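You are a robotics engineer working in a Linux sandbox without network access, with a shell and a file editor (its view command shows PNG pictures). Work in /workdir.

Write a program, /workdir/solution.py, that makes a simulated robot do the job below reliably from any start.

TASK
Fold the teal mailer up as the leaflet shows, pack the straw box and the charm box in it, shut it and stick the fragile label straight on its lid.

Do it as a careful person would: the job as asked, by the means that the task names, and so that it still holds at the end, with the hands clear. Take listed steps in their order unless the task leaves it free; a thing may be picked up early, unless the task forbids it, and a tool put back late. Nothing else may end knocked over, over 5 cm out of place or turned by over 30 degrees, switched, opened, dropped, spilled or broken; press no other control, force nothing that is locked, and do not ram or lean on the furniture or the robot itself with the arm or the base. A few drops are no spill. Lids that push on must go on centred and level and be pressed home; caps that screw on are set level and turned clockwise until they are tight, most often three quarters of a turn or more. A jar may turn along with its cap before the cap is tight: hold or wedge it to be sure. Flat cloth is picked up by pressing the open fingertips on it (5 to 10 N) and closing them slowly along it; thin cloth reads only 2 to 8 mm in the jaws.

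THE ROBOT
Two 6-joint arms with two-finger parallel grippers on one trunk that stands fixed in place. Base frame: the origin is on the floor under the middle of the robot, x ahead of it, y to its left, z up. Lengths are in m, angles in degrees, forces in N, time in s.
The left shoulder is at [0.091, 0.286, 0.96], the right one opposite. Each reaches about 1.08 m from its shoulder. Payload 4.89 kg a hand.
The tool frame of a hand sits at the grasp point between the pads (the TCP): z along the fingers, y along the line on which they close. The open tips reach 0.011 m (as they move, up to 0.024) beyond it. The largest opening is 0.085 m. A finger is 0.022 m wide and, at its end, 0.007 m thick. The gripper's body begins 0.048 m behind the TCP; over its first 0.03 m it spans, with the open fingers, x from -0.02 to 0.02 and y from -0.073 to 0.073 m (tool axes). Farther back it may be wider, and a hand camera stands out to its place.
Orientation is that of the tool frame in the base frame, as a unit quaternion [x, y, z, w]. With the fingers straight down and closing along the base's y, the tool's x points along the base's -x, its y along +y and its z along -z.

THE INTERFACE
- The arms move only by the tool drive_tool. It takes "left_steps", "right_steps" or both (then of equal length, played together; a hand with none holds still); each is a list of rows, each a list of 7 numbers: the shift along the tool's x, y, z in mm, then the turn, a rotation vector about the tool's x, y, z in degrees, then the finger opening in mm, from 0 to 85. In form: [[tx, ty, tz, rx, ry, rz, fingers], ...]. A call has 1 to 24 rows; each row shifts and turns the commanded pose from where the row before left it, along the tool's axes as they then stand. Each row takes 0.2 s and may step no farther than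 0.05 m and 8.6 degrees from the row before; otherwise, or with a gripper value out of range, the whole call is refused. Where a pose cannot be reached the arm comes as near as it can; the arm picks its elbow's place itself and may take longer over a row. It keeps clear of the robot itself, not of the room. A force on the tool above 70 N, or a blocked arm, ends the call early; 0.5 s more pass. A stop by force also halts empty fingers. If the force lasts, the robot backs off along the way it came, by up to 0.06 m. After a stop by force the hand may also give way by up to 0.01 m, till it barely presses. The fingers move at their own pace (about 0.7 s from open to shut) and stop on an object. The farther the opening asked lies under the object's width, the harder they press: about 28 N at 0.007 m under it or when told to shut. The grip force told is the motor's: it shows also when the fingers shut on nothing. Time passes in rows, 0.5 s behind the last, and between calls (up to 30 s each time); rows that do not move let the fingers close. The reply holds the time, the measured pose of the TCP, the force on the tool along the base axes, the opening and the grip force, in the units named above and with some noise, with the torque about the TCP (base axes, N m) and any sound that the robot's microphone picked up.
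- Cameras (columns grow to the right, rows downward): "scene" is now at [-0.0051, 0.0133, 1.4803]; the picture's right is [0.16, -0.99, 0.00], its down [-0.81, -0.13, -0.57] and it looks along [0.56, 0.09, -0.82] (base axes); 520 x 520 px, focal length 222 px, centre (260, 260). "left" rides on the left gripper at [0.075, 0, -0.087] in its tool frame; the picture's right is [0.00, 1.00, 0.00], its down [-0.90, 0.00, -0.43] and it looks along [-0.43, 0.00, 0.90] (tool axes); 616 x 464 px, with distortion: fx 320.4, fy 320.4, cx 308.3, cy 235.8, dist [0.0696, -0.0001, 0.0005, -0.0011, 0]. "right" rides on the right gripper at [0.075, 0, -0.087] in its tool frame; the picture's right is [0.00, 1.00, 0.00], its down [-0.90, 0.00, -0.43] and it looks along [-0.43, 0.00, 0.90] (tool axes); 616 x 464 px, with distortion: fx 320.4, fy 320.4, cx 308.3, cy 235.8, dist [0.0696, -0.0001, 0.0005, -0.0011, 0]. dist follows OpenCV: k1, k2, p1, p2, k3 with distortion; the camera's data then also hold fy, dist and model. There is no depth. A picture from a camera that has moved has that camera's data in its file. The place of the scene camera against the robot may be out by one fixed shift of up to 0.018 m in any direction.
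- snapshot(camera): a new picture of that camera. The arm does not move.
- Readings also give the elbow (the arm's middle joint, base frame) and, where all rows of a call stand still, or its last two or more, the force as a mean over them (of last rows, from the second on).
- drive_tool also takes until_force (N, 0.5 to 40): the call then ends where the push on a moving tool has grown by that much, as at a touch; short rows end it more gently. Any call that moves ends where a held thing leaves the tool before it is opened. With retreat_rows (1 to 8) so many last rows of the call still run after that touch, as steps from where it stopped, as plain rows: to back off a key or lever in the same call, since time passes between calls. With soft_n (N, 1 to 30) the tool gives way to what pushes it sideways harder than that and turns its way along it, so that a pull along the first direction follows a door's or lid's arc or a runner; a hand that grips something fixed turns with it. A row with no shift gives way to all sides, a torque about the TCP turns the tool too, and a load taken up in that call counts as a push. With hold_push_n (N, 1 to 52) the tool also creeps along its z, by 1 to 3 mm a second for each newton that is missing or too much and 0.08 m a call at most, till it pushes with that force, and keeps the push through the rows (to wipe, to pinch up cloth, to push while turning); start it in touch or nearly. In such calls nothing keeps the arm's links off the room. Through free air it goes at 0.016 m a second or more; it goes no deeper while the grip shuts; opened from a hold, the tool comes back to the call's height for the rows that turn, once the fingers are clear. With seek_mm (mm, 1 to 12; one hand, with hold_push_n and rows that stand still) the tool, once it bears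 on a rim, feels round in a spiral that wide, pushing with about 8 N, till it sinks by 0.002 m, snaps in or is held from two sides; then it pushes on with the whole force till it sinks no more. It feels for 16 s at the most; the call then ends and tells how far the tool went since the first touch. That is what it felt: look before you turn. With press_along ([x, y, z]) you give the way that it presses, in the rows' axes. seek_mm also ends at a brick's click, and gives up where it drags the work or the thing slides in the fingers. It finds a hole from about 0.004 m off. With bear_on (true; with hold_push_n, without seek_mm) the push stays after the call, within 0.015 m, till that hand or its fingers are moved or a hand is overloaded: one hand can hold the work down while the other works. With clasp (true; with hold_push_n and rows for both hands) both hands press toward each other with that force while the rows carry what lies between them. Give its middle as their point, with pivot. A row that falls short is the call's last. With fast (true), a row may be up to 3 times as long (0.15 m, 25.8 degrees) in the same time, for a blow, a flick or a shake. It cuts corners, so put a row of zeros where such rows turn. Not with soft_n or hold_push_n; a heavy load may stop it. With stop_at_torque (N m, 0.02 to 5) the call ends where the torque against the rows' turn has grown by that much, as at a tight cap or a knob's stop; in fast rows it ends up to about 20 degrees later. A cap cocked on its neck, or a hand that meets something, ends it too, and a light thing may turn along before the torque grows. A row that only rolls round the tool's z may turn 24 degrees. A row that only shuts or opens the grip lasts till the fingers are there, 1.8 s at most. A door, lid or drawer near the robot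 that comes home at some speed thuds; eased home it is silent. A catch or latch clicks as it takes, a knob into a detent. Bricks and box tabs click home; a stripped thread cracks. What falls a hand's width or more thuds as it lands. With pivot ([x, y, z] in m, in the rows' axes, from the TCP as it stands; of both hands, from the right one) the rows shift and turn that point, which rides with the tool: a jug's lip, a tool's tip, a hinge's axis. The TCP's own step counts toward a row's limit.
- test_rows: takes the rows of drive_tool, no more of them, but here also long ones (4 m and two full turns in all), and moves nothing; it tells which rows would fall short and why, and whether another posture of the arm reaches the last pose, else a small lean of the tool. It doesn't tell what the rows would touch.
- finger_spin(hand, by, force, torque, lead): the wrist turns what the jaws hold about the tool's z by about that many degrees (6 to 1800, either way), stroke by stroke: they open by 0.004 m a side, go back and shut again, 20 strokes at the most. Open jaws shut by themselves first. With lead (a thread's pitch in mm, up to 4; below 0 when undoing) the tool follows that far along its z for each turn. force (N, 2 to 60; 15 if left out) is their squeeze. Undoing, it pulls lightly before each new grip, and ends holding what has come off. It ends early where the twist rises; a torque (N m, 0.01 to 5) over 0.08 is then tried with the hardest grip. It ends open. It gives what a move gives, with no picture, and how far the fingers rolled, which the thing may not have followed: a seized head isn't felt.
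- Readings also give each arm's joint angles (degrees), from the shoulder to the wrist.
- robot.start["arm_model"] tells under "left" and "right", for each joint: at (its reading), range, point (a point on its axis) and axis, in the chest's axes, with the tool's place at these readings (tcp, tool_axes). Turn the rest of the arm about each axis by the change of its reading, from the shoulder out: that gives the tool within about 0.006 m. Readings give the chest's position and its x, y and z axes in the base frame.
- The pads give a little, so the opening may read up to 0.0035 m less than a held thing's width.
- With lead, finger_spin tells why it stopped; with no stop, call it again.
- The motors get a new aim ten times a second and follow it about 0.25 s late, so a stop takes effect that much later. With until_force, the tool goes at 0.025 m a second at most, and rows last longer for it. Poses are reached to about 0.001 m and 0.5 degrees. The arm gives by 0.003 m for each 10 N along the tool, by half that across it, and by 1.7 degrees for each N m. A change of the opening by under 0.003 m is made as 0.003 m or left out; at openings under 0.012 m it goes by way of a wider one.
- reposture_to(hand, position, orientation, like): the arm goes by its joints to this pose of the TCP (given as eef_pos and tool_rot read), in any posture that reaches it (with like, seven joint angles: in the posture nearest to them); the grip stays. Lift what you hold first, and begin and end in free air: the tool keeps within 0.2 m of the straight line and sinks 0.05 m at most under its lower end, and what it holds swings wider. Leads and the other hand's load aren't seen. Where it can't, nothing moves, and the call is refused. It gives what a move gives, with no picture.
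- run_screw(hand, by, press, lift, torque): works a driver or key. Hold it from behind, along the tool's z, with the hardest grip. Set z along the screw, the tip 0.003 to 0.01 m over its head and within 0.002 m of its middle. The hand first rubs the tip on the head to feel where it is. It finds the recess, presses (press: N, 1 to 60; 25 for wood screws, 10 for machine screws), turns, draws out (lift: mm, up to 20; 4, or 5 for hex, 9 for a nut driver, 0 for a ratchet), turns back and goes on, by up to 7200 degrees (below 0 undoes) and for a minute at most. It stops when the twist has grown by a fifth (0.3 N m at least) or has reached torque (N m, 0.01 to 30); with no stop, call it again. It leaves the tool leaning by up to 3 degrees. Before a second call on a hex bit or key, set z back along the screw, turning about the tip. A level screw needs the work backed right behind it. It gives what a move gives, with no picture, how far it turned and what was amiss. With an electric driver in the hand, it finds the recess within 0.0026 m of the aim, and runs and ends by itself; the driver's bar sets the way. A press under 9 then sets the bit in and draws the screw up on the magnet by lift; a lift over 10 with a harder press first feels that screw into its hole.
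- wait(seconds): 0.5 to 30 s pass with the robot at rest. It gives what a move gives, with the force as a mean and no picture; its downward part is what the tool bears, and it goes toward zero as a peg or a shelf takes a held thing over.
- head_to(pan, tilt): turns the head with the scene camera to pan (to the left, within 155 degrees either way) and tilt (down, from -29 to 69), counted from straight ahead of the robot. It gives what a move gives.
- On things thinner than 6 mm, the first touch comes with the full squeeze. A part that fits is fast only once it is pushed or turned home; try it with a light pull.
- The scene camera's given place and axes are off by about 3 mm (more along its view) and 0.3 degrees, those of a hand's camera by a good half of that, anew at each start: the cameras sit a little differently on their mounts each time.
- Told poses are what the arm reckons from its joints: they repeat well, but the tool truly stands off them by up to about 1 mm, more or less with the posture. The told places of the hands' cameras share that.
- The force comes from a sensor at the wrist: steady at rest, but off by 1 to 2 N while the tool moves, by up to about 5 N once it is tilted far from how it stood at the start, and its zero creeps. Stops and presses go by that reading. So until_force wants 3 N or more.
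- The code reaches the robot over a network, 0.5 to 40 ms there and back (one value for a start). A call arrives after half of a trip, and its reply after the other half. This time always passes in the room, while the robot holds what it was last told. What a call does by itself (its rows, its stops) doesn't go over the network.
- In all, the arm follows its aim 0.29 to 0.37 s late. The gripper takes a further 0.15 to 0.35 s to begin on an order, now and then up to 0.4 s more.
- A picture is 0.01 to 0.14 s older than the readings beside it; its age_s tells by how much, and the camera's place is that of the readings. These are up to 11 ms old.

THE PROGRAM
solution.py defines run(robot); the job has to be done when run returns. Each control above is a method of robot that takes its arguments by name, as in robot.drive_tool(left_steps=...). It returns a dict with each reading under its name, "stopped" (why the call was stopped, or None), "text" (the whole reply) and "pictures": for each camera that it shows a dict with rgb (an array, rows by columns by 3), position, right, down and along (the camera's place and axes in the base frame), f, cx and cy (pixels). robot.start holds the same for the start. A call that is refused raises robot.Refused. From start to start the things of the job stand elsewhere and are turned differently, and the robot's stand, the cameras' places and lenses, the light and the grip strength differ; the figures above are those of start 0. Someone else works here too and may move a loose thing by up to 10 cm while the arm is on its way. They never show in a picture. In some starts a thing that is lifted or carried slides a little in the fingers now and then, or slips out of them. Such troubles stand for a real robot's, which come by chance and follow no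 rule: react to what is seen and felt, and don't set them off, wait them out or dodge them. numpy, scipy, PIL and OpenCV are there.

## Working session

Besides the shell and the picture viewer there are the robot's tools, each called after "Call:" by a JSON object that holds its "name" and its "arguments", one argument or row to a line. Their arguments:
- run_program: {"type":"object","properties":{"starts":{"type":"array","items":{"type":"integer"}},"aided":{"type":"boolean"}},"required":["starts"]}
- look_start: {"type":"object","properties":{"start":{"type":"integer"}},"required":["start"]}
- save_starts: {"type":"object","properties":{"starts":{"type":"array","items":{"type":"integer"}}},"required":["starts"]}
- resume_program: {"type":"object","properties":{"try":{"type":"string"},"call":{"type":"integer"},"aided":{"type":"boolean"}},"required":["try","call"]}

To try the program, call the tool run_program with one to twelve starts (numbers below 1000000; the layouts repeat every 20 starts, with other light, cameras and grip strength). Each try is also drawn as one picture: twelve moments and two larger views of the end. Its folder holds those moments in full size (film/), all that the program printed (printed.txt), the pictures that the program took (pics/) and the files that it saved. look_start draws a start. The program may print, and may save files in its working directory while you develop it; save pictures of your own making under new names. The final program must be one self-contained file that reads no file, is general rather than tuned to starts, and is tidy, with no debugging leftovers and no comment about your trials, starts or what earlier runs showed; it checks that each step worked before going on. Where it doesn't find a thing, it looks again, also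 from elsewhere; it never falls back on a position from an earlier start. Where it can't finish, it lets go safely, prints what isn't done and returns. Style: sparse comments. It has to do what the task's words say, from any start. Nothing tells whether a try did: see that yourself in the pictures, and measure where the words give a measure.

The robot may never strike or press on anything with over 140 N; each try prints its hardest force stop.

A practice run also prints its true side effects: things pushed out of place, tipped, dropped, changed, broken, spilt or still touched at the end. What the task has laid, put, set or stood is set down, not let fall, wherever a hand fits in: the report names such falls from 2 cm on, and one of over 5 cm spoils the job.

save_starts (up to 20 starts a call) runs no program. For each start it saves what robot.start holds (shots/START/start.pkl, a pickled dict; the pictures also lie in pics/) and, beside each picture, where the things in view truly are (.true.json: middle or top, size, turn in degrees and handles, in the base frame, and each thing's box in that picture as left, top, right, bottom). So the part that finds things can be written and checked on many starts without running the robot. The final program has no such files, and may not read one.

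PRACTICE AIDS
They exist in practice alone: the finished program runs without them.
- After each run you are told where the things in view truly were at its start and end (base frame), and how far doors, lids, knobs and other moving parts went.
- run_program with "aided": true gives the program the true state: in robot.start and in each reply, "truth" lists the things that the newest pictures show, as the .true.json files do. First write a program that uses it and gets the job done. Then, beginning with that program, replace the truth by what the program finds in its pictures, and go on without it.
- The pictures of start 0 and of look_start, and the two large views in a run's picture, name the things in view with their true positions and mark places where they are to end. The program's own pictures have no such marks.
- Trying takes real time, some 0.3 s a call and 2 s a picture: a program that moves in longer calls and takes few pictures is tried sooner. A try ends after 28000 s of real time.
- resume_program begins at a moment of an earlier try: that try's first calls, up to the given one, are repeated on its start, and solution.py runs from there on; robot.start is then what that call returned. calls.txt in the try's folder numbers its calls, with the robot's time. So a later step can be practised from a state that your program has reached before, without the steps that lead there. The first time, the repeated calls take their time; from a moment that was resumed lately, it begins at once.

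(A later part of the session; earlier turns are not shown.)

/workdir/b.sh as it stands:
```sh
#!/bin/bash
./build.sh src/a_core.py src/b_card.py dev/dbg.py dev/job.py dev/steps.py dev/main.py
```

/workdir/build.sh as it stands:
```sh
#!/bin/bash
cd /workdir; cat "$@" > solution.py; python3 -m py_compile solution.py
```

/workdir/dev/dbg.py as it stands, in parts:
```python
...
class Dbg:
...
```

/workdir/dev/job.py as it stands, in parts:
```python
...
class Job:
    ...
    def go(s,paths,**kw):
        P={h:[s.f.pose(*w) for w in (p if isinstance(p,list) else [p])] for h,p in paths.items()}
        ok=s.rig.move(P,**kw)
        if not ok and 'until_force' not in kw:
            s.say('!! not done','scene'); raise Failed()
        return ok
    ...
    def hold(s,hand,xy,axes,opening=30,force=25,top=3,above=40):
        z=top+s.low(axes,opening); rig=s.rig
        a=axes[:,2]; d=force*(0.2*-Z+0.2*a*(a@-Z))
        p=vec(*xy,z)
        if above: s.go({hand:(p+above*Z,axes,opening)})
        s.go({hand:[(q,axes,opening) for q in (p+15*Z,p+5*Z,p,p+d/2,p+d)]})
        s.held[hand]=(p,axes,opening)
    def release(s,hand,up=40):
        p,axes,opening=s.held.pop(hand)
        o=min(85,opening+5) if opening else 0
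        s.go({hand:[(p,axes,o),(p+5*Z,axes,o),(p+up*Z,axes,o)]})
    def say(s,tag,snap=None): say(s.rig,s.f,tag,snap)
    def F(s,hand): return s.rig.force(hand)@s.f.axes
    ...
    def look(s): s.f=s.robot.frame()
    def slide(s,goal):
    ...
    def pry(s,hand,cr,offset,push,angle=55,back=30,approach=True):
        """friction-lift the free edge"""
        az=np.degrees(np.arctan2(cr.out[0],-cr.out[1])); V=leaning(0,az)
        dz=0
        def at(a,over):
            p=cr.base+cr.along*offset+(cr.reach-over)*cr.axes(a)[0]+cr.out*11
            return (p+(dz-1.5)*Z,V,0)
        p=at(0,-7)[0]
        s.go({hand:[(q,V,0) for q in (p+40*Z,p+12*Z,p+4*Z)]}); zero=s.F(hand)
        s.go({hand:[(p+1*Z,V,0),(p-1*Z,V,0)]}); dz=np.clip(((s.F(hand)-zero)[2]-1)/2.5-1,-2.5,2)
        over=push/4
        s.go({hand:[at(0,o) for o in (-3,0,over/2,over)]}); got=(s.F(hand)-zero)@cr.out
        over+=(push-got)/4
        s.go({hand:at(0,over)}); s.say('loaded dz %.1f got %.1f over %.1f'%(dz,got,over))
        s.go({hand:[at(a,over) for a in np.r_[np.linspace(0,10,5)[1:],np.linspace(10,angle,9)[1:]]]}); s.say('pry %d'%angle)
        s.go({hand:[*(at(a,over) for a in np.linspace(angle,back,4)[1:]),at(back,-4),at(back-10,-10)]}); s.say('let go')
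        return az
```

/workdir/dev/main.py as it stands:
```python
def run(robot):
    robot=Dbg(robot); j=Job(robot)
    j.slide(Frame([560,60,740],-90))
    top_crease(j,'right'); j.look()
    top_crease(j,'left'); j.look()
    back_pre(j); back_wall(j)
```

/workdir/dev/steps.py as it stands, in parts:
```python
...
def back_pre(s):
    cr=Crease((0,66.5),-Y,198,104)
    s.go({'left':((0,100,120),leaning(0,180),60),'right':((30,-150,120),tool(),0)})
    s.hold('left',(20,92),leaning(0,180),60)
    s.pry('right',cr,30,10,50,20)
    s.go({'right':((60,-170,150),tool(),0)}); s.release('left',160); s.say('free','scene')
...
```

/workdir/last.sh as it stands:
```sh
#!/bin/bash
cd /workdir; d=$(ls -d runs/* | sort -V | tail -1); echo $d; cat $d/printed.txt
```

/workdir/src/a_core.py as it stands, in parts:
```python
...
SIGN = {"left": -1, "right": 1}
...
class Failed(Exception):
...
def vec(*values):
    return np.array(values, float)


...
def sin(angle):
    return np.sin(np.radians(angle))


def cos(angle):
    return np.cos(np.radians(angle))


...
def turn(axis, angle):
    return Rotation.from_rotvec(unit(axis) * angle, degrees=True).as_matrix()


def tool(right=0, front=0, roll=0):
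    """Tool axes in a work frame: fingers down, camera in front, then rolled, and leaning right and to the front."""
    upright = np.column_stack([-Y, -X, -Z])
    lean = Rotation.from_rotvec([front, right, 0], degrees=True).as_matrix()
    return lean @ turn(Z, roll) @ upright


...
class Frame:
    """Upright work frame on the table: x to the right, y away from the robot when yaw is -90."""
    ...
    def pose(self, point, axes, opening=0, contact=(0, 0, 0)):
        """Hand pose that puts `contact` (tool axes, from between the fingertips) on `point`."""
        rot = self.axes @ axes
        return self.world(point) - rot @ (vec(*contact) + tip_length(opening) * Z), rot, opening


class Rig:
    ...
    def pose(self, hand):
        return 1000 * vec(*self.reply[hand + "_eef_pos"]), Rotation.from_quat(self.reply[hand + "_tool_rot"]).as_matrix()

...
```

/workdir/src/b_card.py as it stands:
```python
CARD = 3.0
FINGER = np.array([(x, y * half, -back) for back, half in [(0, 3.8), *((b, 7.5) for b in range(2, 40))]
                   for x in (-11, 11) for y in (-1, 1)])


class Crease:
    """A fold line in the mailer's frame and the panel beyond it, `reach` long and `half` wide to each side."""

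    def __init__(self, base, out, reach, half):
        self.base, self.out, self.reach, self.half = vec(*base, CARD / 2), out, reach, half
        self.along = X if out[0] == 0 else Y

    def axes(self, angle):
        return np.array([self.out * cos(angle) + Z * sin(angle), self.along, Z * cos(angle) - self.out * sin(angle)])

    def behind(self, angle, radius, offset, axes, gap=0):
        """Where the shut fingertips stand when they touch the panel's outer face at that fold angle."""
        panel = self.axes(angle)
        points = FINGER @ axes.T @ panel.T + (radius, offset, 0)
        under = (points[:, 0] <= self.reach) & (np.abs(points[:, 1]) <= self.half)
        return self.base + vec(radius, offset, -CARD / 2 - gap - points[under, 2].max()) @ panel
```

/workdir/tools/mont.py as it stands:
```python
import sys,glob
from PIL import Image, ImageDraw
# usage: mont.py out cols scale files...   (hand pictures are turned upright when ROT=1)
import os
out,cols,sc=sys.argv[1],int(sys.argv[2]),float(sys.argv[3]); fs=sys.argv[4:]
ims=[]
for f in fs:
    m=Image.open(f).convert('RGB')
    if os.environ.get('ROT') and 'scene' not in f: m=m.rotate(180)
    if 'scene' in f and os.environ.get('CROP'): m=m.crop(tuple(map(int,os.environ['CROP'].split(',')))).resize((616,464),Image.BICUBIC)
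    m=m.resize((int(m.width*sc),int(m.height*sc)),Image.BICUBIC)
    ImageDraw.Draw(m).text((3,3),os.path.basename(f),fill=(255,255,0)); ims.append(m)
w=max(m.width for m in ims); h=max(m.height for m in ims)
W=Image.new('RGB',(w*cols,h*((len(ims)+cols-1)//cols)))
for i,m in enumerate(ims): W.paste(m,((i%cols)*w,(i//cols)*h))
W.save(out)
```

```bash
cd /workdir && python3 - <<'E'
import pickle,numpy as np
np.set_printoptions(suppress=True,precision=4,linewidth=200)
d=pickle.load(open('shots/10/start.pkl','rb'))
print([k for k in d])
for h in ('left','right'):
    m=d['arm_model'][h]
    print(h,m if not isinstance(m,dict) else '')
    if isinstance(m,dict):
        for k,v in m.items():
            if isinstance(v,list) and isinstance(v[0],dict):
                for j in v: print('  ',j)
            else: print(' ',k,v)
for s in range(0,20,3):
    d=pickle.load(open(f'shots/{s}/start.pkl','rb')); print(s,d['chest position'],d['left_eef_pos'],d['right_eef_pos'],d['head pan, tilt'] if 'head pan, tilt' in d else '')
E
ls runs/015_start10/pics
```

```text
['stopped', 'text', 'clock', 'left_eef_pos', 'left_tool_rot', 'left_ft_force', 'left_moment', 'left_gripper_width', 'left_gripper_force', 'left_joint angles', 'left_elbow', 'right_eef_pos', 'right_tool_rot', 'right_ft_force', 'right_moment', 'right_gripper_width', 'right_gripper_force', 'right_joint angles', 'right_elbow', 'chest position', 'chest axes', 'head pan, tilt', 'pictures', 'arm_model']
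left 
  at [4.32, -4.47, 0.0, 104.59, 100.07, 89.94, 4.3]
  range [[-170.0, 170.0], [-95.0, 112.0], [0.0, 0.0], [2.0, 164.0], [-66.0, 273.0], [-170.0, 170.0], [-175.0, 175.0]]
  point [[0.06, 0.42, 0.0], [0.0496, 0.2824, 0.0], [0.0496, 0.2824, 0.0], [0.0265, 0.4155, 0.4237], [0.4113, 0.3864, 0.3548], [0.4017, 0.2598, 0.3548], [0.5013, 0.2522, 0.2547]]
  axis [[0.0, 0.0, -1.0], [0.0753, 0.9972, 0.0], [0.0, 0.0, 0.0], [0.0753, 0.9972, 0.0], [-0.0753, -0.9972, 0.0], [0.9972, -0.0753, -0.0009], [0.001, 0.0009, 1.0]]
  slides [False, False, False, False, False, False, False]
  tcp [0.5012, 0.252, 0.1127]
  tool_axes [[-1.0, 0.0004, 0.001], [0.0004, 1.0, -0.0009], [-0.001, -0.0009, -1.0]]
right 
  at [16.46, 9.93, 0.0, 99.15, 109.08, 90.0, 16.46]
  range [[-170.0, 170.0], [-95.0, 112.0], [0.0, 0.0], [2.0, 164.0], [-66.0, 273.0], [-170.0, 170.0], [-175.0, 175.0]]
  point [[0.06, -0.42, 0.0], [0.0209, -0.2877, 0.0], [0.0209, -0.2877, 0.0], [0.1283, -0.3925, 0.4186], [0.4836, -0.2876, 0.2905], [0.4476, -0.1658, 0.2905], [0.5435, -0.1375, 0.1905]]
  axis [[0.0, 0.0, 1.0], [-0.2833, 0.959, 0.0], [0.0, 0.0, 0.0], [-0.2833, 0.959, 0.0], [0.2833, -0.959, 0.0], [-0.959, -0.2833, -0.0001], [0.0001, 0.0, -1.0]]
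  slides [False, False, False, False, False, False, False]
  tcp [0.5435, -0.1375, 0.0485]
  tool_axes [[-1.0, 0.0001, -0.0001], [0.0001, 1.0, 0.0], [0.0001, 0.0, -1.0]]
0 [-0.0002, 0.0, 0.9601] [0.6354, 0.4164, 1.0722] [0.544, -0.1349, 1.0531] [9.4, 55.3]
3 [0.0001, -0.0, 0.9601] [0.6304, 0.2506, 1.0512] [0.5426, -0.141, 0.9822] [-1.4, 51.0]
6 [-0.0001, 0.0001, 0.9602] [0.5064, 0.24, 1.0473] [0.6983, -0.2558, 1.0026] [-0.4, 52.4]
9 [-0.0001, -0.0, 0.9599] [0.5395, 0.3399, 1.046] [0.6264, -0.2706, 1.0397] [1.4, 40.2]
12 [0.0001, 0.0, 0.96] [0.5906, 0.2999, 1.08] [0.5384, -0.1564, 1.0769] [-3.1, 51.1]
15 [-0.0001, 0.0001, 0.96] [0.5476, 0.3491, 0.9845] [0.5993, -0.2651, 1.086] [2.4, 43.4]
18 [0.0001, 0.0, 0.96] [0.6698, 0.2789, 0.9768] [0.6611, -0.3936, 1.0129] [-12.2, 57.2]
000_left.json
000_left.png
000_right.json
000_right.png
000_scene.json
000_scene.png
049_scene.json
049_scene.png
```

```bash
cd /workdir
cat > tools/arm.py <<'E'
"""offline arm model: joints(hand,pos,rot) -> points; gap(...)"""
import numpy as np
def points(hand,p,R):
    g=1 if hand=='left' else -1
    M=np.diag([1,g,1.]); p=M@p; a=M@R[:,2]; x=M@R[:,0]
    w=p-a*242; b=np.array([60,420,960.]); d=w-b; r=np.hypot(d[0],d[1])
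    if r<134: return None
    t=np.arctan2(d[1],d[0])+np.arcsin(133/r)
    u=np.array([np.cos(t),np.sin(t),0]); n=np.array([-np.sin(t),np.cos(t),0])
    k=np.cross(n,a); s=np.linalg.norm(k); k/=s
    if k@u<0 and a[2]<0: k=-k
    w2=w-k*100; w1=w2+n*127; q=w1+n*6-b; D=np.hypot(q@u,q[2])
    if D>815: return None
    al=np.arctan2(q[2],q@u)+np.arccos((425**2+D*D-392**2)/(2*425*D))
    e=b+425*(u*np.cos(al)+np.array([0,0,np.sin(al)]))
    P=dict(b=b,s=b-n*138,e0=e-n*138,e=e-n*6,w1=w1,w2=w2,w=w,fl=w+a*100,gr=p-a*48,cam=p-a*87+x*75,tip=p+a*15)
    P={k_:M@v for k_,v in P.items()}; P['D']=D; P['sing']=np.degrees(np.arcsin(s))
    return P
CAPS=[('b','s',75),('s','e0',58),('e0','e',60),('e','w1',45),('w1','w2',50),('w2','w',55),('w','fl',48),('fl','gr',45),('cam','cam',25),('gr','tip',15)]
def seg(a,b,c,d):
    t=np.linspace(0,1,15)[:,None]; return np.linalg.norm((a+(b-a)*t)[:,None]-(c+(d-c)*t)[None],axis=2).min()
def gap(A,B):
    return min((seg(A[a],A[b],B[c],B[d])-r-s,a+b,c+d) for a,b,r in CAPS for c,d,s in CAPS)
def selfgap(A):
    return min((seg(A[a],A[b],A[c],A[d])-r-s,a+b,c+d) for a,b,r in CAPS[:2] for c,d,s in CAPS[4:])
E
python3 - <<'E'
import sys; sys.path.insert(0,'tools')
exec(open('src/a_core.py').read())
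def leaning(angle,azimuth,roll=0): return turn(Z,azimuth)@tool(front=angle,roll=roll)
from arm import *
np.set_printoptions(suppress=True,precision=0)
f=Frame([572,60,740],-89)
L=points('left',*f.pose((20,94,1),leaning(0,180),62)[:2]); R=points('right',*f.pose((30,-90,128),tool(),0)[:2]); print(gap(L,R))
f=Frame([491,35,740],-84)
L=points('left',*f.pose((-166,-89,83),tool(front=33),0)[:2]); print(selfgap(L),L)
L=points('right',*f.pose((228,-89,4),tool(front=40),0)[:2]); print(selfgap(L))
print(points('left',vec(501.2,252,1072.7),np.diag([-1,1,-1.])))
E
python3 - <<'E'
s=open('/workdir/dev/steps.py').read()
s=s.replace("""s.go({'left':((0,100,120),leaning(0,180),60),'right':((30,-150,120),tool(),0)})
    s.hold('left',(20,92),leaning(0,180),60)
    s.pry('right',cr,30,10,50,20)""","""H=leaning(30,-90)
    s.go({'left':((0,100,120),H,35),'right':((30,-150,120),tool(),0)})
    s.hold('left',(25,95),H,35,30)
    s.pry('right',cr,30,15,50,20)""")
open('/workdir/dev/steps.py','w').write(s)
E
sed -i 's/560,60,740/540,45,740/' dev/main.py; ./b.sh
```

```text
(np.float64(3.206191726174609), 'w2w', 'flgr')
(np.float64(59.53814485498225), 'bs', 'w2w') {'b': array([ 60., 420., 960.]), 's': array([ -4., 298., 960.]), 'e0': array([  69.,  259., 1377.]), 'e': array([ 130.,  377., 1377.]), 'w1': array([222., 329., 999.]), 'w2': array([163., 216., 999.]), 'w': array([ 241.,  176., 1046.]), 'fl': array([295., 181., 962.]), 'gr': array([346., 187., 884.]), 'cam': array([262., 178., 875.]), 'tip': array([380., 190., 831.]), 'D': np.float64(189.4758995712477), 'sing': np.float64(72.48508168801654)}
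(np.float64(56.25689962776744), 'bs', 'w2w')
{'b': array([ 60., 420., 960.]), 's': array([ 49., 282., 960.]), 'e0': array([  16.,  285., 1384.]), 'e': array([  27.,  417., 1384.]), 'w1': array([ 411.,  386., 1315.]), 'w2': array([ 402.,  260., 1315.]), 'w': array([ 501.,  252., 1315.]), 'fl': array([ 501.,  252., 1215.]), 'gr': array([ 501.,  252., 1121.]), 'cam': array([ 426.,  252., 1160.]), 'tip': array([ 501.,  252., 1058.]), 'D': np.float64(500.4080192232063), 'sing': np.float64(90.0)}
```

Call:
{"name": "run_program", "arguments": {
  "starts": [10],
  "aided": true
}}

```text
start 10: the program crashed; ended at 90 s after 52 calls; force stops 0; side effects: order box is still touched; order box flap is still touched; order box left dust is still touched; picture: runs/016_start10/film.png
truly, at the start (base frame, m): teal mailer middle [0.615, 0.034, 0.741], turned -86.0 degrees; straw box middle [0.575, 0.396, 0.749], turned -69.0 degrees; teal mailer inside top [0.619, 0.034, 0.743], turned -86.0 degrees; charm box middle [0.681, 0.387, 0.75], turned -96.0 degrees; fragile label middle [0.612, -0.296, 0.815], turned -103.0 degrees; teal mailer right front ear middle [0.528, -0.108, 0.741], turned to -0.0 degrees (shut 90.0, open 0.0); teal mailer right wall top middle [0.629, -0.142, 0.741], turned to 0.0 degrees (shut 90.0, open 0.0); teal mailer right outer wall middle [0.626, -0.107, 0.741], turned to 0.0 degrees (shut 90.0, open 0.0); teal mailer right inner wall middle [0.631, -0.178, 0.741], turned to 0.0 degrees (shut 90.0, open 0.0); label feeder middle [0.649, -0.305, 0.777], turned -103.0 degrees; teal mailer front wall middle [0.517, 0.026, 0.741], turned to 0.0 degrees (shut 90.0, open 0.0); teal mailer right back ear middle [0.723,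 -0.093, 0.741], turned to 0.0 degrees (shut 90.0, open 0.0); teal mailer left front ear middle [0.507, 0.161, 0.741], turned to -0.0 degrees (shut 90.0, open 0.0); teal mailer left inner wall middle [0.599, 0.246, 0.741], turned to 0.0 degrees (shut 90.0, open 0.0); teal mailer left wall top middle [0.602, 0.21, 0.741], turned to 0.0 degrees (shut 90.0, open 0.0); teal mailer left outer wall middle [0.604, 0.175, 0.741], turned to 0.0 degrees (shut 90.0, open 0.0)
truly, at the end (base frame, m): teal mailer middle [0.553, 0.045, 0.742], turned -87.0 degrees; straw box middle [0.575, 0.396, 0.749], turned -69.0 degrees; teal mailer inside top [0.557, 0.046, 0.743], turned -87.0 degrees; charm box middle [0.681, 0.387, 0.75], turned -96.0 degrees; fragile label middle [0.612, -0.296, 0.815], turned -103.0 degrees; teal mailer left front ear middle [0.449, 0.175, 0.742], turned to 0.0 degrees (shut 90.0, open 0.0); teal mailer left outer wall middle [0.546, 0.186, 0.742], turned to 0.3 degrees (shut 90.0, open 0.0); teal mailer left lid wing middle [0.526, 0.165, 0.839], turned to -10.6 degrees (shut 90.0, open 0.0); teal mailer front wall middle [0.455, 0.041, 0.742], turned to 1.1 degrees (shut 90.0, open 0.0); teal mailer tuck flap middle [0.457, 0.041, 0.893], turned to 10.2 degrees (shut 90.0, open 0.0); teal mailer right lid wing middle [0.535, -0.077, 0.836], turned to 0.1 degrees (shut 90.0, open 0.0); teal mailer lid middle [0.53, 0.044, 0.835], turned to 9.8 degrees (shut 90.0, open 0.0); teal mailer left back ear middle [0.594, 0.182, 0.766], turned to 0.0 degrees (shut 90.0, open 0.0); teal mailer left wall top middle [0.545, 0.222, 0.742], turned to 1.2 degrees (shut 90.0, open 0.0); teal mailer back wall middle [0.599, 0.048, 0.767], turned to 128.9 degrees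 (shut 90.0, open 0.0); teal mailer left inner wall middle [0.544, 0.244, 0.768], turned to 52.5 degrees (shut 90.0, open 0.0)
truly, parts that move: teal mailer right front ear turns from 90 (shut) to 0 (open) degrees: -0 at the start, -0 to -0 on the way, 0 at the end; teal mailer right wall top turns from 90 (shut) to 0 (open) degrees: 0 at the start, 0 to 13.7 on the way, 2.3 at the end; teal mailer right outer wall turns from 90 (shut) to 0 (open) degrees: 0 at the start, -0.1 to 1.8 on the way, 1 at the end; teal mailer right inner wall turns from 90 (shut) to 0 (open) degrees: 0 at the start, 0 to 108.7 on the way, 52.7 at the end; teal mailer front wall turns from 90 (shut) to 0 (open) degrees: 0 at the start, 0 to 6.7 on the way, 1.1 at the end; teal mailer right back ear turns from 90 (shut) to 0 (open) degrees: 0 at the start, 0 to 0.1 on the way, 0.1 at the end; teal mailer left front ear turns from 90 (shut) to 0 (open) degrees: -0 at the start, -0 to -0 on the way, 0 at the end; teal mailer left inner wall turns from 90 (shut) to 0 (open) degrees: 0 at the start, 0 to 108 on the way, 52.5 at the end
6 98  7] F[-3.6  3.4 18.5] w37 r[ 30 -70 148] F[ 1.8 -7.4  5.9] w0 | [575, 46, 790] -88 t47 bw=47 fw=7 low=1 row=1
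#38 let go | l[26 98  7] F[-3.3  1.4 18.5] w36 r[  30 -149   35] F[-0.1  0.  -0.2] w0 | [556, 45, 758] -88 t14 bw=14 fw=1 low=2 row=2
#41 free | l[ 24  95 169] F[-1.2  0.9 -0.2] w40 r[  59 -170  150] F[ 0.2  0.1 -0.7] w0 | [554, 45, 758] -88 t14 bw=14 fw=1 low=1 riw=53 row=1
#45 hold | l[-70 -34   9] F[-3.1 -4.4 17.9] w31 r[200 150 160] F[-0.5  1.5  2.2] w0 | [552, 45, 741] -88 t0 bw=14 fw=1 liw=53 lwt=1 riw=53
#47 under | l[-70 -34   9] F[-2.1 -4.  17.3] w31 r[ 78 291  12] F[0.  2.6 2.7] w0 | [552, 45, 741] -88 t0 bw=14 fw=1 liw=53 lwt=1
#48 fold 45 | l[-69 -33   9] F[-1.2 -0.8 16.8] w28 r[ 78 242 136] F[-0.2  3.9  2.4] w0 | [554, 46, 741] -87 t0 bw=40 fw=1 liw=52 lwt=1 l=8
#49 fold 90 | l[-69 -32   9] F[-2.  -0.  16.6] w28 r[ 78  76 218] F[-0.5  4.3  2.7] w0 | [554, 46, 742] -86 t0 bw=86 fw=1 liw=52 lwt=1 l=9 tf=2
#50 fold 120 | l[-69 -32   9] F[-2.   0.1 16.3] w28 r[ 78 -32 194] F[-0.8  4.   3.3] w0 | [554, 46, 741] -87 t0 bw=116 fw=1 liw=52 lwt=1 l=8 tf=2
#52 fold 138 | l[-69 -33   9] F[-1.8 -2.7 14.1] w28 r[ 77 -83 157] F[-1.2  8.7 10.6] w0 | [553, 45, 742] -87 t0 bw=129 fw=1 liw=52 llw=-11 lwt=1 l=10 tf=10
Traceback (most recent call last):
  File "solution.py", line 304, in run
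    back_pre(j); back_wall(j)
                 ~~~~~~~~~^^^
  File "solution.py", line 297, in back_wall
    s.go({'right':[*(at(a) for a in np.linspace(138,65,8)[1:]),at(60,5,180)]}); s.say('free')
                                                               ~~^^^^^^^^^^
  File "solution.py", line 292, in at
    return (cr.behind(a,np.interp(a,[10,100],[222,215]),x,T,gap),T,0)
            ~~~~~~~~~^^^^^^^^^^^^^^^^^^^^^^^^^^^^^^^^^^^^^^^^^^^
  File "solution.py", line 167, in behind
    return self.base + vec(radius, offset, -CARD / 2 - gap - points[under, 2].max()) @ panel
                                                             ~~~~~~~~~~~~~~~~~~~~^^
ValueError: zero-size array to reduction operation maximum which has no identity
```

```bash
cd /workdir && cat > v.sh <<'E'
#!/bin/bash
# v.sh [n] : montage of last n pictures of last run
d=$(ls -d runs/* | sort -V | tail -1); n=${1:-4}
CROP=${CROP:-150,150,370,316} python3 tools/mont.py view/a.png ${2:-2} ${3:-0.9} $(ls $d/pics/*.png | sort -V | tail -$n)
E
chmod +x v.sh; CROP=130,150,400,353 ./v.sh 4; cat runs/016_start10/calls.txt | cut -c1-60 | tail -14
```

```text
39 71.0 s drive_tool
40 72.9 s drive_tool
41 72.9 s snapshot
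42 75.9 s drive_tool
43 77.0 s drive_tool
44 78.8 s drive_tool
45 78.8 s snapshot
46 81.9 s drive_tool
47 81.9 s snapshot
48 84.6 s drive_tool
49 86.5 s drive_tool
50 88.3 s drive_tool
51 90.2 s drive_tool
52 90.2 s snapshot
```

View /workdir/view/a.png

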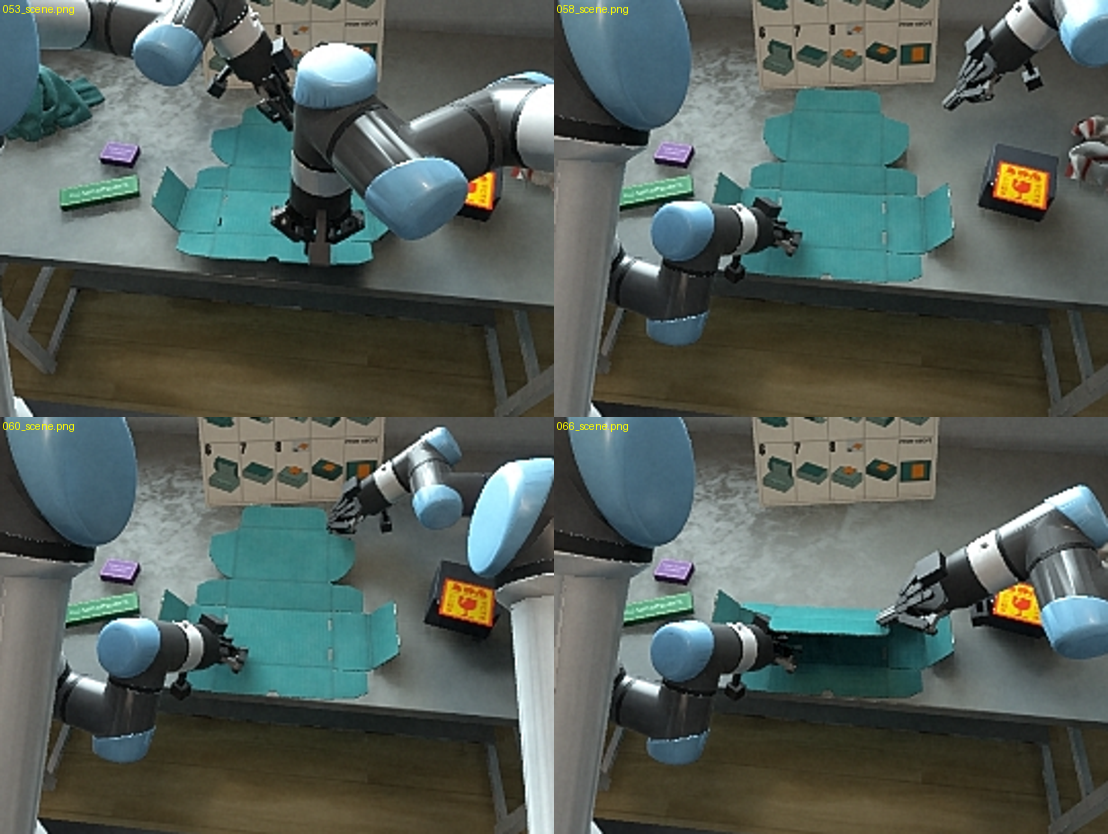

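```bash
cd /workdir && cat > src/b_card.py <<'E'
CARD = 3.0
FINGER = np.array([(x, y * half, -back) for back, half in [(0, 3.8), *((b, 7.5) for b in range(2, 40))]
                   for x in (-11, 11) for y in (-1, 1)])


class Crease:
    """A fold line and the panel beyond it, which lies along `out` when flat and folds toward `up`."""

    def __init__(self, base, out, reach, half, up=Z):
        self.base, self.out, self.up, self.reach, self.half = vec(*base), out, up, reach, half
        self.along = np.cross(up, out)
        self.along *= np.sign(self.along @ (1, 1, 9))

    def axes(self, angle):
        return np.array([self.out * cos(angle) + self.up * sin(angle), self.along,
                         self.up * cos(angle) - self.out * sin(angle)])

    def behind(self, angle, radius, offset, axes, gap=0):
        """Where the shut fingertips stand when they touch the panel's outer face at that fold angle."""
        panel = self.axes(angle)
        points = FINGER @ axes.T @ panel.T + (radius, offset, 0)
        under = (points[:, 0] <= self.reach) & (np.abs(points[:, 1]) <= self.half)
        return self.base + vec(radius, offset, -CARD / 2 - gap - points[under, 2].max()) @ panel


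E
cat > dev/steps.py <<'E'
def path(cr,angles,radii,leans,azs,offsets):
    def at(a,gap=0):
        r,l,az,o=(np.interp(a,angles,np.broadcast_to(v,len(angles))) for v in (radii,leans,azs,offsets))
        T=leaning(l,az)
        return (cr.behind(a,r,o,T,gap),T,0)
    return at
def arc(at,a0,a1,step=10): return [at(a) for a in np.linspace(a0,a1,int(np.ceil(abs(a1-a0)/step))+1)[1:]]
def moved(w,d): return (w[0]+d,*w[1:])
def now(s,name):
    t=s.robot.truth.get('teal mailer '+name); return t['now']
def back_pre(s):
    cr=Crease((0,66.5,1.5),-Y,198,104)
    H=leaning(30,-90)
    s.go({'left':((0,100,120),H,35),'right':((30,-150,120),tool(),0)})
    s.hold('left',(25,95),H,35,30)
    s.pry('right',cr,30,15,60,24)
    s.go({'right':((60,-170,150),tool(),0)}); s.release('left',160); s.say('free')
def back_wall(s):
    cr=Crease((0,66.5,1.5),Y,253,93)
    H=leaning(44,-25)
    s.go({'left':((-75,-46,160),H,20),'right':((200,150,160),leaning(30,90),0)})
    s.hold('left',(-75,-46),H,20,above=70); s.say('hold')
    at=path(cr,[10,100],[222,215],45,90,78)
    w=at(15,3)
    s.go({'right':[moved(w,70*X+70*Z),moved(w,45*X),w]},step=25); s.say('under')
    s.go({'right':arc(at,15,120,7)}); s.say('fold')
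    s.go({'right':arc(at,120,142,4)}); s.say('fold')
    s.go({'right':[*arc(at,142,62),moved(at(58),90*X)]}); s.release('left',100); s.say('free','scene')
def front_wall(s):
    cr=Crease((0,-66.5,1.5),-Y,65.5,104)
    H=leaning(25,-90)
    s.go({'left':((0,0,130),H,30),'right':[((200,-20,200),leaning(10,45),0),((30,-150,130),tool(),0)]})
    s.hold('left',(15,10),H,30,40)
    s.pry('right',cr,30,20)
    at=path(cr,[20,60,90,138],[72,52,45,45],[0,15,20,20],0,[30,60,75,75])
    s.go({'right':[at(20,3),*arc(at,20,138)]}); s.say('fold')
    s.go({'right':[*arc(at,138,70,20),at(65,10)]}); s.say('free','right scene')
def ear(s,hand,end,wall):
    g=SIGN[hand]
    up=vec(0,end*cos(wall),sin(wall)); inward=vec(0,-end*sin(wall),cos(wall))
    cr=Crease(vec(g*104.6,end*66.5,1.5)+33*up,g*X,63,30,inward)
    if end<0: at=path(cr,[0,90,170],42,[20,5,0],0,-8)
    else: at=path(cr,[0,45,110,170],[48,45,42,42],[42,35,15,12],[g*100,g*90,g*45,0],-8)
    w=at(0,12)
    s.go({hand:[moved(w,100*Z+(90*g*X if end>0 else 0)),w]})
    s.go({hand:arc(at,0,90)}); s.say('ear 90')
    s.go({hand:arc(at,90,165)}); s.say('ear 165',hand)
    s.go({hand:[*arc(at,165,115,20),moved(at(115),100*Z)]}); s.say('ear free',hand)
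E
cat > dev/main.py <<'E'
def run(robot):
    robot=Dbg(robot); j=Job(robot)
    j.slide(Frame([540,45,740],-90))
    back_pre(j); back_wall(j); j.look(); front_wall(j); j.look()
    fw,bw=now(j,'front wall'),now(j,'back wall')
    ear(j,'right',-1,fw); ear(j,'right',1,bw)
    j.release('left',120)
    H=leaning(15,90)
    j.go({'right':((20,-5,120),H,30),'left':((-150,-120,130),tool(),0)}); j.look()
    j.hold('right',(10,-5),H,30)
    ear(j,'left',-1,fw); ear(j,'left',1,bw); j.release('right',120); j.say('end','scene')
E
./b.sh
```

```text
(no output)
```

Call:
{"name": "run_program", "arguments": {
  "starts": [10],
  "aided": true
}}

```text
start 10: the program crashed; ended at 71 s after 40 calls; force stops 1, the hardest at 70 N; side effects: order box is still touched; order box right front ear is still touched; picture: runs/017_start10/film.png
truly, at the start (base frame, m): teal mailer middle [0.615, 0.034, 0.741], turned -86.0 degrees; straw box middle [0.575, 0.396, 0.749], turned -69.0 degrees; teal mailer inside top [0.619, 0.034, 0.743], turned -86.0 degrees; charm box middle [0.681, 0.387, 0.75], turned -96.0 degrees; fragile label middle [0.612, -0.296, 0.815], turned -103.0 degrees; teal mailer right front ear middle [0.528, -0.108, 0.741], turned to -0.0 degrees (shut 90.0, open 0.0); teal mailer right wall top middle [0.629, -0.142, 0.741], turned to 0.0 degrees (shut 90.0, open 0.0); teal mailer right outer wall middle [0.626, -0.107, 0.741], turned to 0.0 degrees (shut 90.0, open 0.0); teal mailer right inner wall middle [0.631, -0.178, 0.741], turned to 0.0 degrees (shut 90.0, open 0.0); label feeder middle [0.649, -0.305, 0.777], turned -103.0 degrees; teal mailer front wall middle [0.517, 0.026, 0.741], turned to 0.0 degrees (shut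 90.0, open 0.0); teal mailer right back ear middle [0.723, -0.093, 0.741], turned to 0.0 degrees (shut 90.0, open 0.0); teal mailer left front ear middle [0.507, 0.161, 0.741], turned to -0.0 degrees (shut 90.0, open 0.0); teal mailer left inner wall middle [0.599, 0.246, 0.741], turned to 0.0 degrees (shut 90.0, open 0.0); teal mailer left wall top middle [0.602, 0.21, 0.741], turned to 0.0 degrees (shut 90.0, open 0.0); teal mailer left outer wall middle [0.604, 0.175, 0.741], turned to 0.0 degrees (shut 90.0, open 0.0)
truly, at the end (base frame, m): teal mailer middle [0.555, 0.044, 0.742], turned -88.0 degrees; straw box middle [0.575, 0.396, 0.749], turned -69.0 degrees; teal mailer inside top [0.559, 0.044, 0.743], turned -88.0 degrees; charm box middle [0.681, 0.387, 0.75], turned -96.0 degrees; fragile label middle [0.612, -0.296, 0.815], turned -103.0 degrees; teal mailer right front ear middle [0.463, -0.095, 0.741], turned to -0.0 degrees (shut 90.0, open 0.0); teal mailer back wall middle [0.654, 0.048, 0.741], turned to 0.0 degrees (shut 90.0, open 0.0); teal mailer front wall middle [0.456, 0.04, 0.742], turned to -0.0 degrees (shut 90.0, open 0.0); teal mailer right outer wall middle [0.561, -0.097, 0.742], turned to 0.1 degrees (shut 90.0, open 0.0); teal mailer right wall top middle [0.562, -0.133, 0.742], turned to -0.0 degrees (shut 90.0, open 0.0); teal mailer right inner wall middle [0.564, -0.168, 0.742], turned to -0.0 degrees (shut 90.0, open 0.0); teal mailer left outer wall middle [0.549, 0.185, 0.742], turned to 0.1 degrees (shut 90.0, open 0.0); teal mailer right back ear middle [0.658, -0.087, 0.742], turned to 0.1 degrees (shut 90.0, open 0.0); teal mailer left back ear middle [0.647, 0.183, 0.742], turned to 0.1 degrees (shut 90.0, open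 0.0); teal mailer left front ear middle [0.451, 0.175, 0.742], turned to 0.1 degrees (shut 90.0, open 0.0); teal mailer left wall top middle [0.547, 0.221, 0.742], turned to 0.0 degrees (shut 90.0, open 0.0)
truly, parts that move: teal mailer right front ear turns from 90 (shut) to 0 (open) degrees: -0 at the start, -0 to -0 on the way, -0 at the end; teal mailer right wall top turns from 90 (shut) to 0 (open) degrees: 0 at the start, 0 to 0 on the way, -0 at the end; teal mailer right outer wall turns from 90 (shut) to 0 (open) degrees: 0 at the start, 0 to 0.1 on the way, 0.1 at the end; teal mailer right inner wall turns from 90 (shut) to 0 (open) degrees: 0 at the start, 0 to 0 on the way, -0 at the end; teal mailer front wall turns from 90 (shut) to 0 (open) degrees: 0 at the start, 0 to 0.7 on the way, -0 at the end; teal mailer right back ear turns from 90 (shut) to 0 (open) degrees: 0 at the start, 0 to 0.1 on the way, 0.1 at the end; teal mailer left front ear turns from 90 (shut) to 0 (open) degrees: -0 at the start, -0.1 to 0.1 on the way, 0.1 at the end; teal mailer left inner wall turns from 90 (shut) to 0 (open) degrees: 0 at the start, 0 to 0 on the way, -0 at the end
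.5] w0 | [553, 45, 742] -88 t0 
#14 let go | l[27 97  7] F[-2.5  1.5 18.7] w36 r[  30 -146   48] F[-0.2  0.1  0.2] w0 | [553, 45, 742] -88 t0 
#16 free | l[ 25  95 169] F[-1.1  0.8  0. ] w40 r[  59 -170  149] F[ 0.   0.  -0.4] w0 | [553, 45, 742] -88 t0 
#19 hold | l[-75 -45  10] F[-3.7 -2.4 15.2] w20 r[200 150 159] F[-0.1  1.7  1.6] w0 | [553, 45, 742] -88 t0 
#20 under | l[-75 -45  10] F[-3.2 -2.7 15.9] w20 r[ 78 290  23] F[-0.5  2.5  2.6] w0 | [553, 45, 741] -88 t0 
#21 fold | l[-74 -45  10] F[-3.2 -2.1 15.6] w20 r[ 78 -31 192] F[-0.8  3.2  3.5] w0 | [553, 45, 741] -88 t0 
#22 fold | l[-74 -45  10] F[-3.4 -2.4 15.8] w20 r[ 78 -95 142] F[-0.7  2.9  3.2] w0 | [553, 45, 741] -88 t0 
#25 free | l[-75 -46 111] F[-0.2  1.6 -0.3] w25 r[169 203 173] F[-1.1  2.5  2.9] w0 | [553, 44, 742] -88 t0 
#32 loaded dz -1.4 got 20.3 over 4.9 | l[15 11  6] F[-6.8 -1.2 30. ] w32 r[  29 -146   -3] F[ -1.2 -19.7   4.4] w0 | [554, 44, 741] -88 t0 
#33 pry 55 | l[15 11  6] F[-8.  -0.9 31.8] w32 r[  29 -112   47] F[-0.1 -0.8 -0.5] w0 | [554, 44, 741] -88 t0 
#34 let go | l[15 12  6] F[-7.7 -1.2 31.8] w32 r[  30 -148   23] F[0.  0.3 0.4] w0 | [554, 44, 741] -88 t0 
#35 fold | l[15 11  6] F[-6.9 -1.1 31.8] w32 r[ 74 -36  35] F[-0.9 -0.1  2.3] w0 | [554, 44, 741] -88 t0 
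#38 free | l[15 11  6] F[-7.1 -1.5 31.9] w32 r[  62 -110   36] F[-0.3  0.4  2. ] w0 | [554, 44, 741] -88 t0 
   >> 39 stopped in row 6 (right hand): the force on the tool passed its limit at 70 N (the readings are from after the stop); the commanded pose is now the measured one
   STOP 39 stopped in row 6 (right hand): the force on the tool passed its limit at 70 N (the readings are from after the stop); the commanded pose is now the me
#40 !! not done | l[15 11  6] F[-0.5  0.2  3.7] w30 r[ 146 -107    6] F[-0.1 -2.6  7.4] w0 | [555, 44, 742] -88 t0 
Traceback (most recent call last):
  File "solution.py", line 318, in run
    ear(j,'right',-1,fw); ear(j,'right',1,bw)
    ~~~^^^^^^^^^^^^^^^^^
  File "solution.py", line 309, in ear
    s.go({hand:[moved(w,100*Z+(90*g*X if end>0 else 0)),w]})
    ~~~~^^^^^^^^^^^^^^^^^^^^^^^^^^^^^^^^^^^^^^^^^^^^^^^^^^^^
  File "solution.py", line 220, in go
    s.say('!! not done','scene'); raise Failed()
                                  ^^^^^^^^^^^^^^
<run_path>.Failed
```

```bash
cd /workdir && ./last.sh | cut -c1-170 | head -8; grep -h "loaded\|pry" runs/016_start10/printed.txt | cut -c1-170
```

```text
runs/017_start10
#2 down | l[-186   89   -1] F[ 0.6 -0.1  0.8] w0 r[185 -89   0] F[ 0.6 -1.9  2.7] w0 | [615, 34, 741] -86 t0 
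#4 slid | l[-178   81   -1] F[-0.8  0.1  0.6] w0 r[177 -80  -1] F[1.2 1.8 2.9] w0 | [550, 46, 742] -87 t0 
err [10.2  0.6  0. ] 2.4593130792291618
#12 loaded dz -1.2 got 9.8 over 5.0 | l[26 96  7] F[-5.8 -2.5 18.7] w36 r[  30 -143   -2] F[  1.  -15.    3.4] w0 | [550, 45, 742] -87 t0 
#13 pry 60 | l[27 97  7] F[-2.7  1.5 18. ] w36 r[ 30 -40 166] F[ 0.1 -0.9 -0.5] w0 | [553, 45, 742] -88 t0 
#14 let go | l[27 97  7] F[-2.5  1.5 18.7] w36 r[  30 -146   48] F[-0.2  0.1  0.2] w0 | [553, 45, 742] -88 t0 
#16 free | l[ 25  95 169] F[-1.1  0.8  0. ] w40 r[  59 -170  149] F[ 0.   0.  -0.4] w0 | [553, 45, 742] -88 t0 
#12 loaded dz -1.3 got 10.4 over 3.4 | l[130   0   5] F[-5.2 -1.7 18.7] w51 r[254  -1   0] F[10.5 -1.1  3.1] w0 | [550, 45, 741] -88 t0 
#13 pry 55 | l[130   0   5] F[-6.1 -1.3 18.3] w51 r[227   0  53] F[ 9.5 -3.2  9.2] w0 | [549, 46, 741] -87 t0 riw=47 rwt=9
#24 loaded dz -1.5 got 6.4 over 4.4 | l[-254    1   -1] F[-9.6 -0.4  3.7] w0 r[-130    1    6] F[ 4.3 -0.2 17.8] w52 | [549, 46, 741] -87 t0 
#25 pry 55 | l[-228    1   52] F[-10.1  -0.3  11.1] w0 r[-129    1    6] F[ 4.6  0.2 17.3] w52 | [549, 45, 741] -87 t0 liw=46 lwt=9
#36 loaded dz -1.3 got 7.4 over 5.6 | l[25 96  7] F[-5.9 -1.1 19.8] w36 r[  30 -142   -1] F[  1.  -11.7   3.5] w0 | [550, 45, 742] -88 t0 
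#37 pry 50 | l[26 98  7] F[-3.6  3.4 18.5] w37 r[ 30 -70 148] F[ 1.8 -7.4  5.9] w0 | [575, 46, 790] -88 t47 bw=47 fw=7 low=1 row=1
```

```bash
cd /workdir
python3 - <<'E'
s=open('/workdir/dev/steps.py').read()
s=s.replace("cr=Crease((0,66.5,1.5),Y,253,93)","cr=Crease((0,66.5,1.5),Y,253,154)")
s=s.replace("at=path(cr,[10,100],[222,215],45,90,78)","at=path(cr,[10,60,100],[146,146,144],45,90,[139,130,115])")
s=s.replace("'right':((200,150,160),leaning(30,90),0)","'right':((200,130,160),leaning(30,90),0)")
s=s.replace("[moved(w,70*X+70*Z),moved(w,45*X),w]","[moved(w,60*X+70*Z),moved(w,35*X),w]")
s=s.replace("w=at(15,3)","w=at(17,3)").replace("arc(at,15,120,7)","arc(at,17,120,7)").replace("moved(at(58),90*X)","moved(at(58),70*X)")
s=s.replace("s.go({hand:[moved(w,100*Z+(90*g*X if end>0 else 0)),w]})","s.go({hand:[moved(w,100*Z+(90*g*X if end>0 else 0)),moved(w,15*Z)]}); s.go({hand:w},step=8)")
open('/workdir/dev/steps.py','w').write(s)
s=open('/workdir/dev/job.py').read()
s=s.replace("s.say('pry %d'%angle)\n","s.say('pry %d'%angle)\n        if np.linalg.norm(s.F(hand)-zero)<3: raise Failed('pry slipped')\n")
open('/workdir/dev/job.py','w').write(s)
E
sed -i 's/540,45,740/585,30,740/' dev/main.py; ./b.sh
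```

```text
(no output)
```

Call:
{"name": "run_program", "arguments": {
  "starts": [10],
  "aided": true
}}

```text
start 10: the program crashed; ended at 67 s after 36 calls; force stops 0; side effects: order box is still touched; order box front is still touched; picture: runs/018_start10/film.png
truly, at the start (base frame, m): teal mailer middle [0.615, 0.034, 0.741], turned -86.0 degrees; straw box middle [0.575, 0.396, 0.749], turned -69.0 degrees; teal mailer inside top [0.619, 0.034, 0.743], turned -86.0 degrees; charm box middle [0.681, 0.387, 0.75], turned -96.0 degrees; fragile label middle [0.612, -0.296, 0.815], turned -103.0 degrees; teal mailer right front ear middle [0.528, -0.108, 0.741], turned to -0.0 degrees (shut 90.0, open 0.0); teal mailer right wall top middle [0.629, -0.142, 0.741], turned to 0.0 degrees (shut 90.0, open 0.0); teal mailer right outer wall middle [0.626, -0.107, 0.741], turned to 0.0 degrees (shut 90.0, open 0.0); teal mailer right inner wall middle [0.631, -0.178, 0.741], turned to 0.0 degrees (shut 90.0, open 0.0); label feeder middle [0.649, -0.305, 0.777], turned -103.0 degrees; teal mailer front wall middle [0.517, 0.026, 0.741], turned to 0.0 degrees (shut 90.0, open 0.0); teal mailer right back ear middle [0.723, -0.093, 0.741], turned to 0.0 degrees (shut 90.0, open 0.0); teal mailer left front ear middle [0.507, 0.161, 0.741], turned to -0.0 degrees (shut 90.0, open 0.0); teal mailer left inner wall middle [0.599, 0.246, 0.741], turned to 0.0 degrees (shut 90.0, open 0.0); teal mailer left wall top middle [0.602, 0.21, 0.741], turned to 0.0 degrees (shut 90.0, open 0.0); teal mailer left outer wall middle [0.604, 0.175, 0.741], turned to 0.0 degrees (shut 90.0, open 0.0)
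truly, at the end (base frame, m): teal mailer middle [0.607, 0.033, 0.741], turned -81.0 degrees; straw box middle [0.575, 0.396, 0.749], turned -69.0 degrees; teal mailer inside top [0.611, 0.034, 0.743], turned -81.0 degrees; charm box middle [0.681, 0.387, 0.75], turned -96.0 degrees; teal mailer front wall middle [0.552, 0.024, 0.772], turned to 109.3 degrees (shut 90.0, open 0.0); teal mailer back wall middle [0.686, 0.046, 0.771], turned to 65.8 degrees (shut 90.0, open 0.0); teal mailer right front ear middle [0.574, -0.109, 0.771], turned to 0.1 degrees (shut 90.0, open 0.0); teal mailer right outer wall middle [0.63, -0.106, 0.742], turned to 0.2 degrees (shut 90.0, open 0.0); teal mailer right wall top middle [0.636, -0.141, 0.742], turned to -0.2 degrees (shut 90.0, open 0.0); teal mailer lid middle [0.725, 0.053, 0.86], turned to 0.6 degrees (shut 90.0, open 0.0); teal mailer right back ear middle [0.708, -0.087, 0.77], turned to -0.8 degrees (shut 90.0, open 0.0); teal mailer left outer wall middle [0.585, 0.173, 0.742], turned to 0.3 degrees (shut 90.0, open 0.0); teal mailer left front ear middle [0.531, 0.158, 0.771], turned to 1.0 degrees (shut 90.0, open 0.0); teal mailer left back ear middle [0.664, 0.179, 0.77], turned to -0.9 degrees (shut 90.0, open 0.0); teal mailer right inner wall middle [0.642, -0.176, 0.742], turned to -0.1 degrees (shut 90.0, open 0.0); teal mailer right lid wing middle [0.742, -0.067, 0.863], turned to 7.9 degrees (shut 90.0, open 0.0)
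truly, parts that move: teal mailer right front ear turns from 90 (shut) to 0 (open) degrees: -0 at the start, -0 to 0.1 on the way, 0.1 at the end; teal mailer right wall top turns from 90 (shut) to 0 (open) degrees: 0 at the start, -0.2 to 0 on the way, -0.2 at the end; teal mailer right outer wall turns from 90 (shut) to 0 (open) degrees: 0 at the start, 0 to 2.1 on the way, 0.2 at the end; teal mailer right inner wall turns from 90 (shut) to 0 (open) degrees: 0 at the start, -0.1 to 0 on the way, -0.1 at the end; teal mailer front wall turns from 90 (shut) to 0 (open) degrees: 0 at the start, -0.1 to 109.5 on the way, 109.3 at the end; teal mailer right back ear turns from 90 (shut) to 0 (open) degrees: 0 at the start, -0.9 to 0.1 on the way, -0.8 at the end; teal mailer left front ear turns from 90 (shut) to 0 (open) degrees: -0 at the start, -0 to 1.1 on the way, 1 at the end; teal mailer left inner wall turns from 90 (shut) to 0 (open) degrees: 0 at the start, 0 to 0 on the way, -0 at the end
 | l[27 98  7] F[-2.   2.6 17.8] w36 r[  30 -146   50] F[-0.  -0.3  0.4] w0 | [604, 30, 763] -88 t19 bw=19 fw=1 low=2 row=2
#16 free | l[ 25  95 169] F[-1.3  1.3 -0.6] w40 r[  60 -170  149] F[ 0.   0.1 -0.1] w0 | [598, 31, 763] -88 t19 bw=19 fw=1 low=1 row=1
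#19 hold | l[-75 -45   9] F[-2.9 -3.  15.1] w20 r[200 130 159] F[-0.5  1.9  1.9] w0 | [595, 31, 741] -88 t0 bw=18 fw=1
#20 under | l[-75 -45   9] F[-2.1 -3.9 15.9] w20 r[137 217   9] F[-0.3  2.4  2.5] w0 | [595, 31, 741] -88 t0 bw=18 fw=1
#21 fold | l[-74 -44   9] F[-1.5 -0.4 15.5] w20 r[114   4 131] F[-0.6  4.4  2.8] w0 | [597, 32, 742] -87 t0 bw=115 fw=1 lfe=1 low=1 l=7 rlw=13
#22 fold | l[-74 -44  10] F[-1.4 -0.4 14.9] w20 r[115 -40  99] F[-1.4  5.1  4.9] w0 | [597, 31, 741] -87 t0 fw=1 lfe=1 l=6 rlw=21
#25 free | l[-75 -46 110] F[-0.5  0.8 -0.6] w26 r[200 167 111] F[-1.1  2.5  2.6] w0 | [596, 31, 741] -87 t0 bw=68 fw=1 lbe=-1 lfe=1 l=1 rbe=-1 rlw=8
#32 loaded dz -0.1 got 11.4 over 7.1 | l[16 12  6] F[-6.3 -1.4 30.2] w31 r[  29 -140    0] F[  2.3 -13.7   6.4] w0 | [598, 31, 741] -87 t0 bw=68 fw=1 lbe=-1 lfe=1 l=1 rbe=-1 rlw=8
#33 pry 55 | l[17 13  6] F[-4.7  2.8 28.3] w32 r[  30 -114   49] F[  2.6 -13.3   8.5] w0 | [601, 30, 741] -87 t0 bw=67 fw=52 lbe=-1 lfe=1 l=1 rbe=-1 rlw=8
#34 let go | l[17 13  6] F[-4.6  2.  28.8] w32 r[  29 -148   25] F[ 0.2  0.2 -0.1] w0 | [601, 30, 741] -87 t0 bw=67 fw=22 lbe=-1 lfe=1 l=1 rbe=-1 rlw=8
   >> 35 stopped in row 13 (left hand): the held thing left the tool; the commanded pose is now the measured one
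   STOP 35 stopped in row 13 (left hand): the held thing left the tool; the commanded pose is now the measured one
#36 !! not done | l[16 18  6] F[-3.2 -1.   9. ] w30 r[ 74 -43  44] F[ 0.3 -2.4  4.1] w0 | [607, 33, 741] -81 t0 bw=66 fw=109 lbe=-1 lfe=1 rbe=-1
Traceback (most recent call last):
  File "solution.py", line 317, in run
    back_pre(j); back_wall(j); j.look(); front_wall(j); j.look()
                                         ~~~~~~~~~~^^^
  File "solution.py", line 301, in front_wall
    s.go({'right':[at(20,3),*arc(at,20,138)]}); s.say('fold')
    ~~~~^^^^^^^^^^^^^^^^^^^^^^^^^^^^^^^^^^^^^^
  File "solution.py", line 220, in go
    s.say('!! not done','scene'); raise Failed()
                                  ^^^^^^^^^^^^^^
<run_path>.Failed
```

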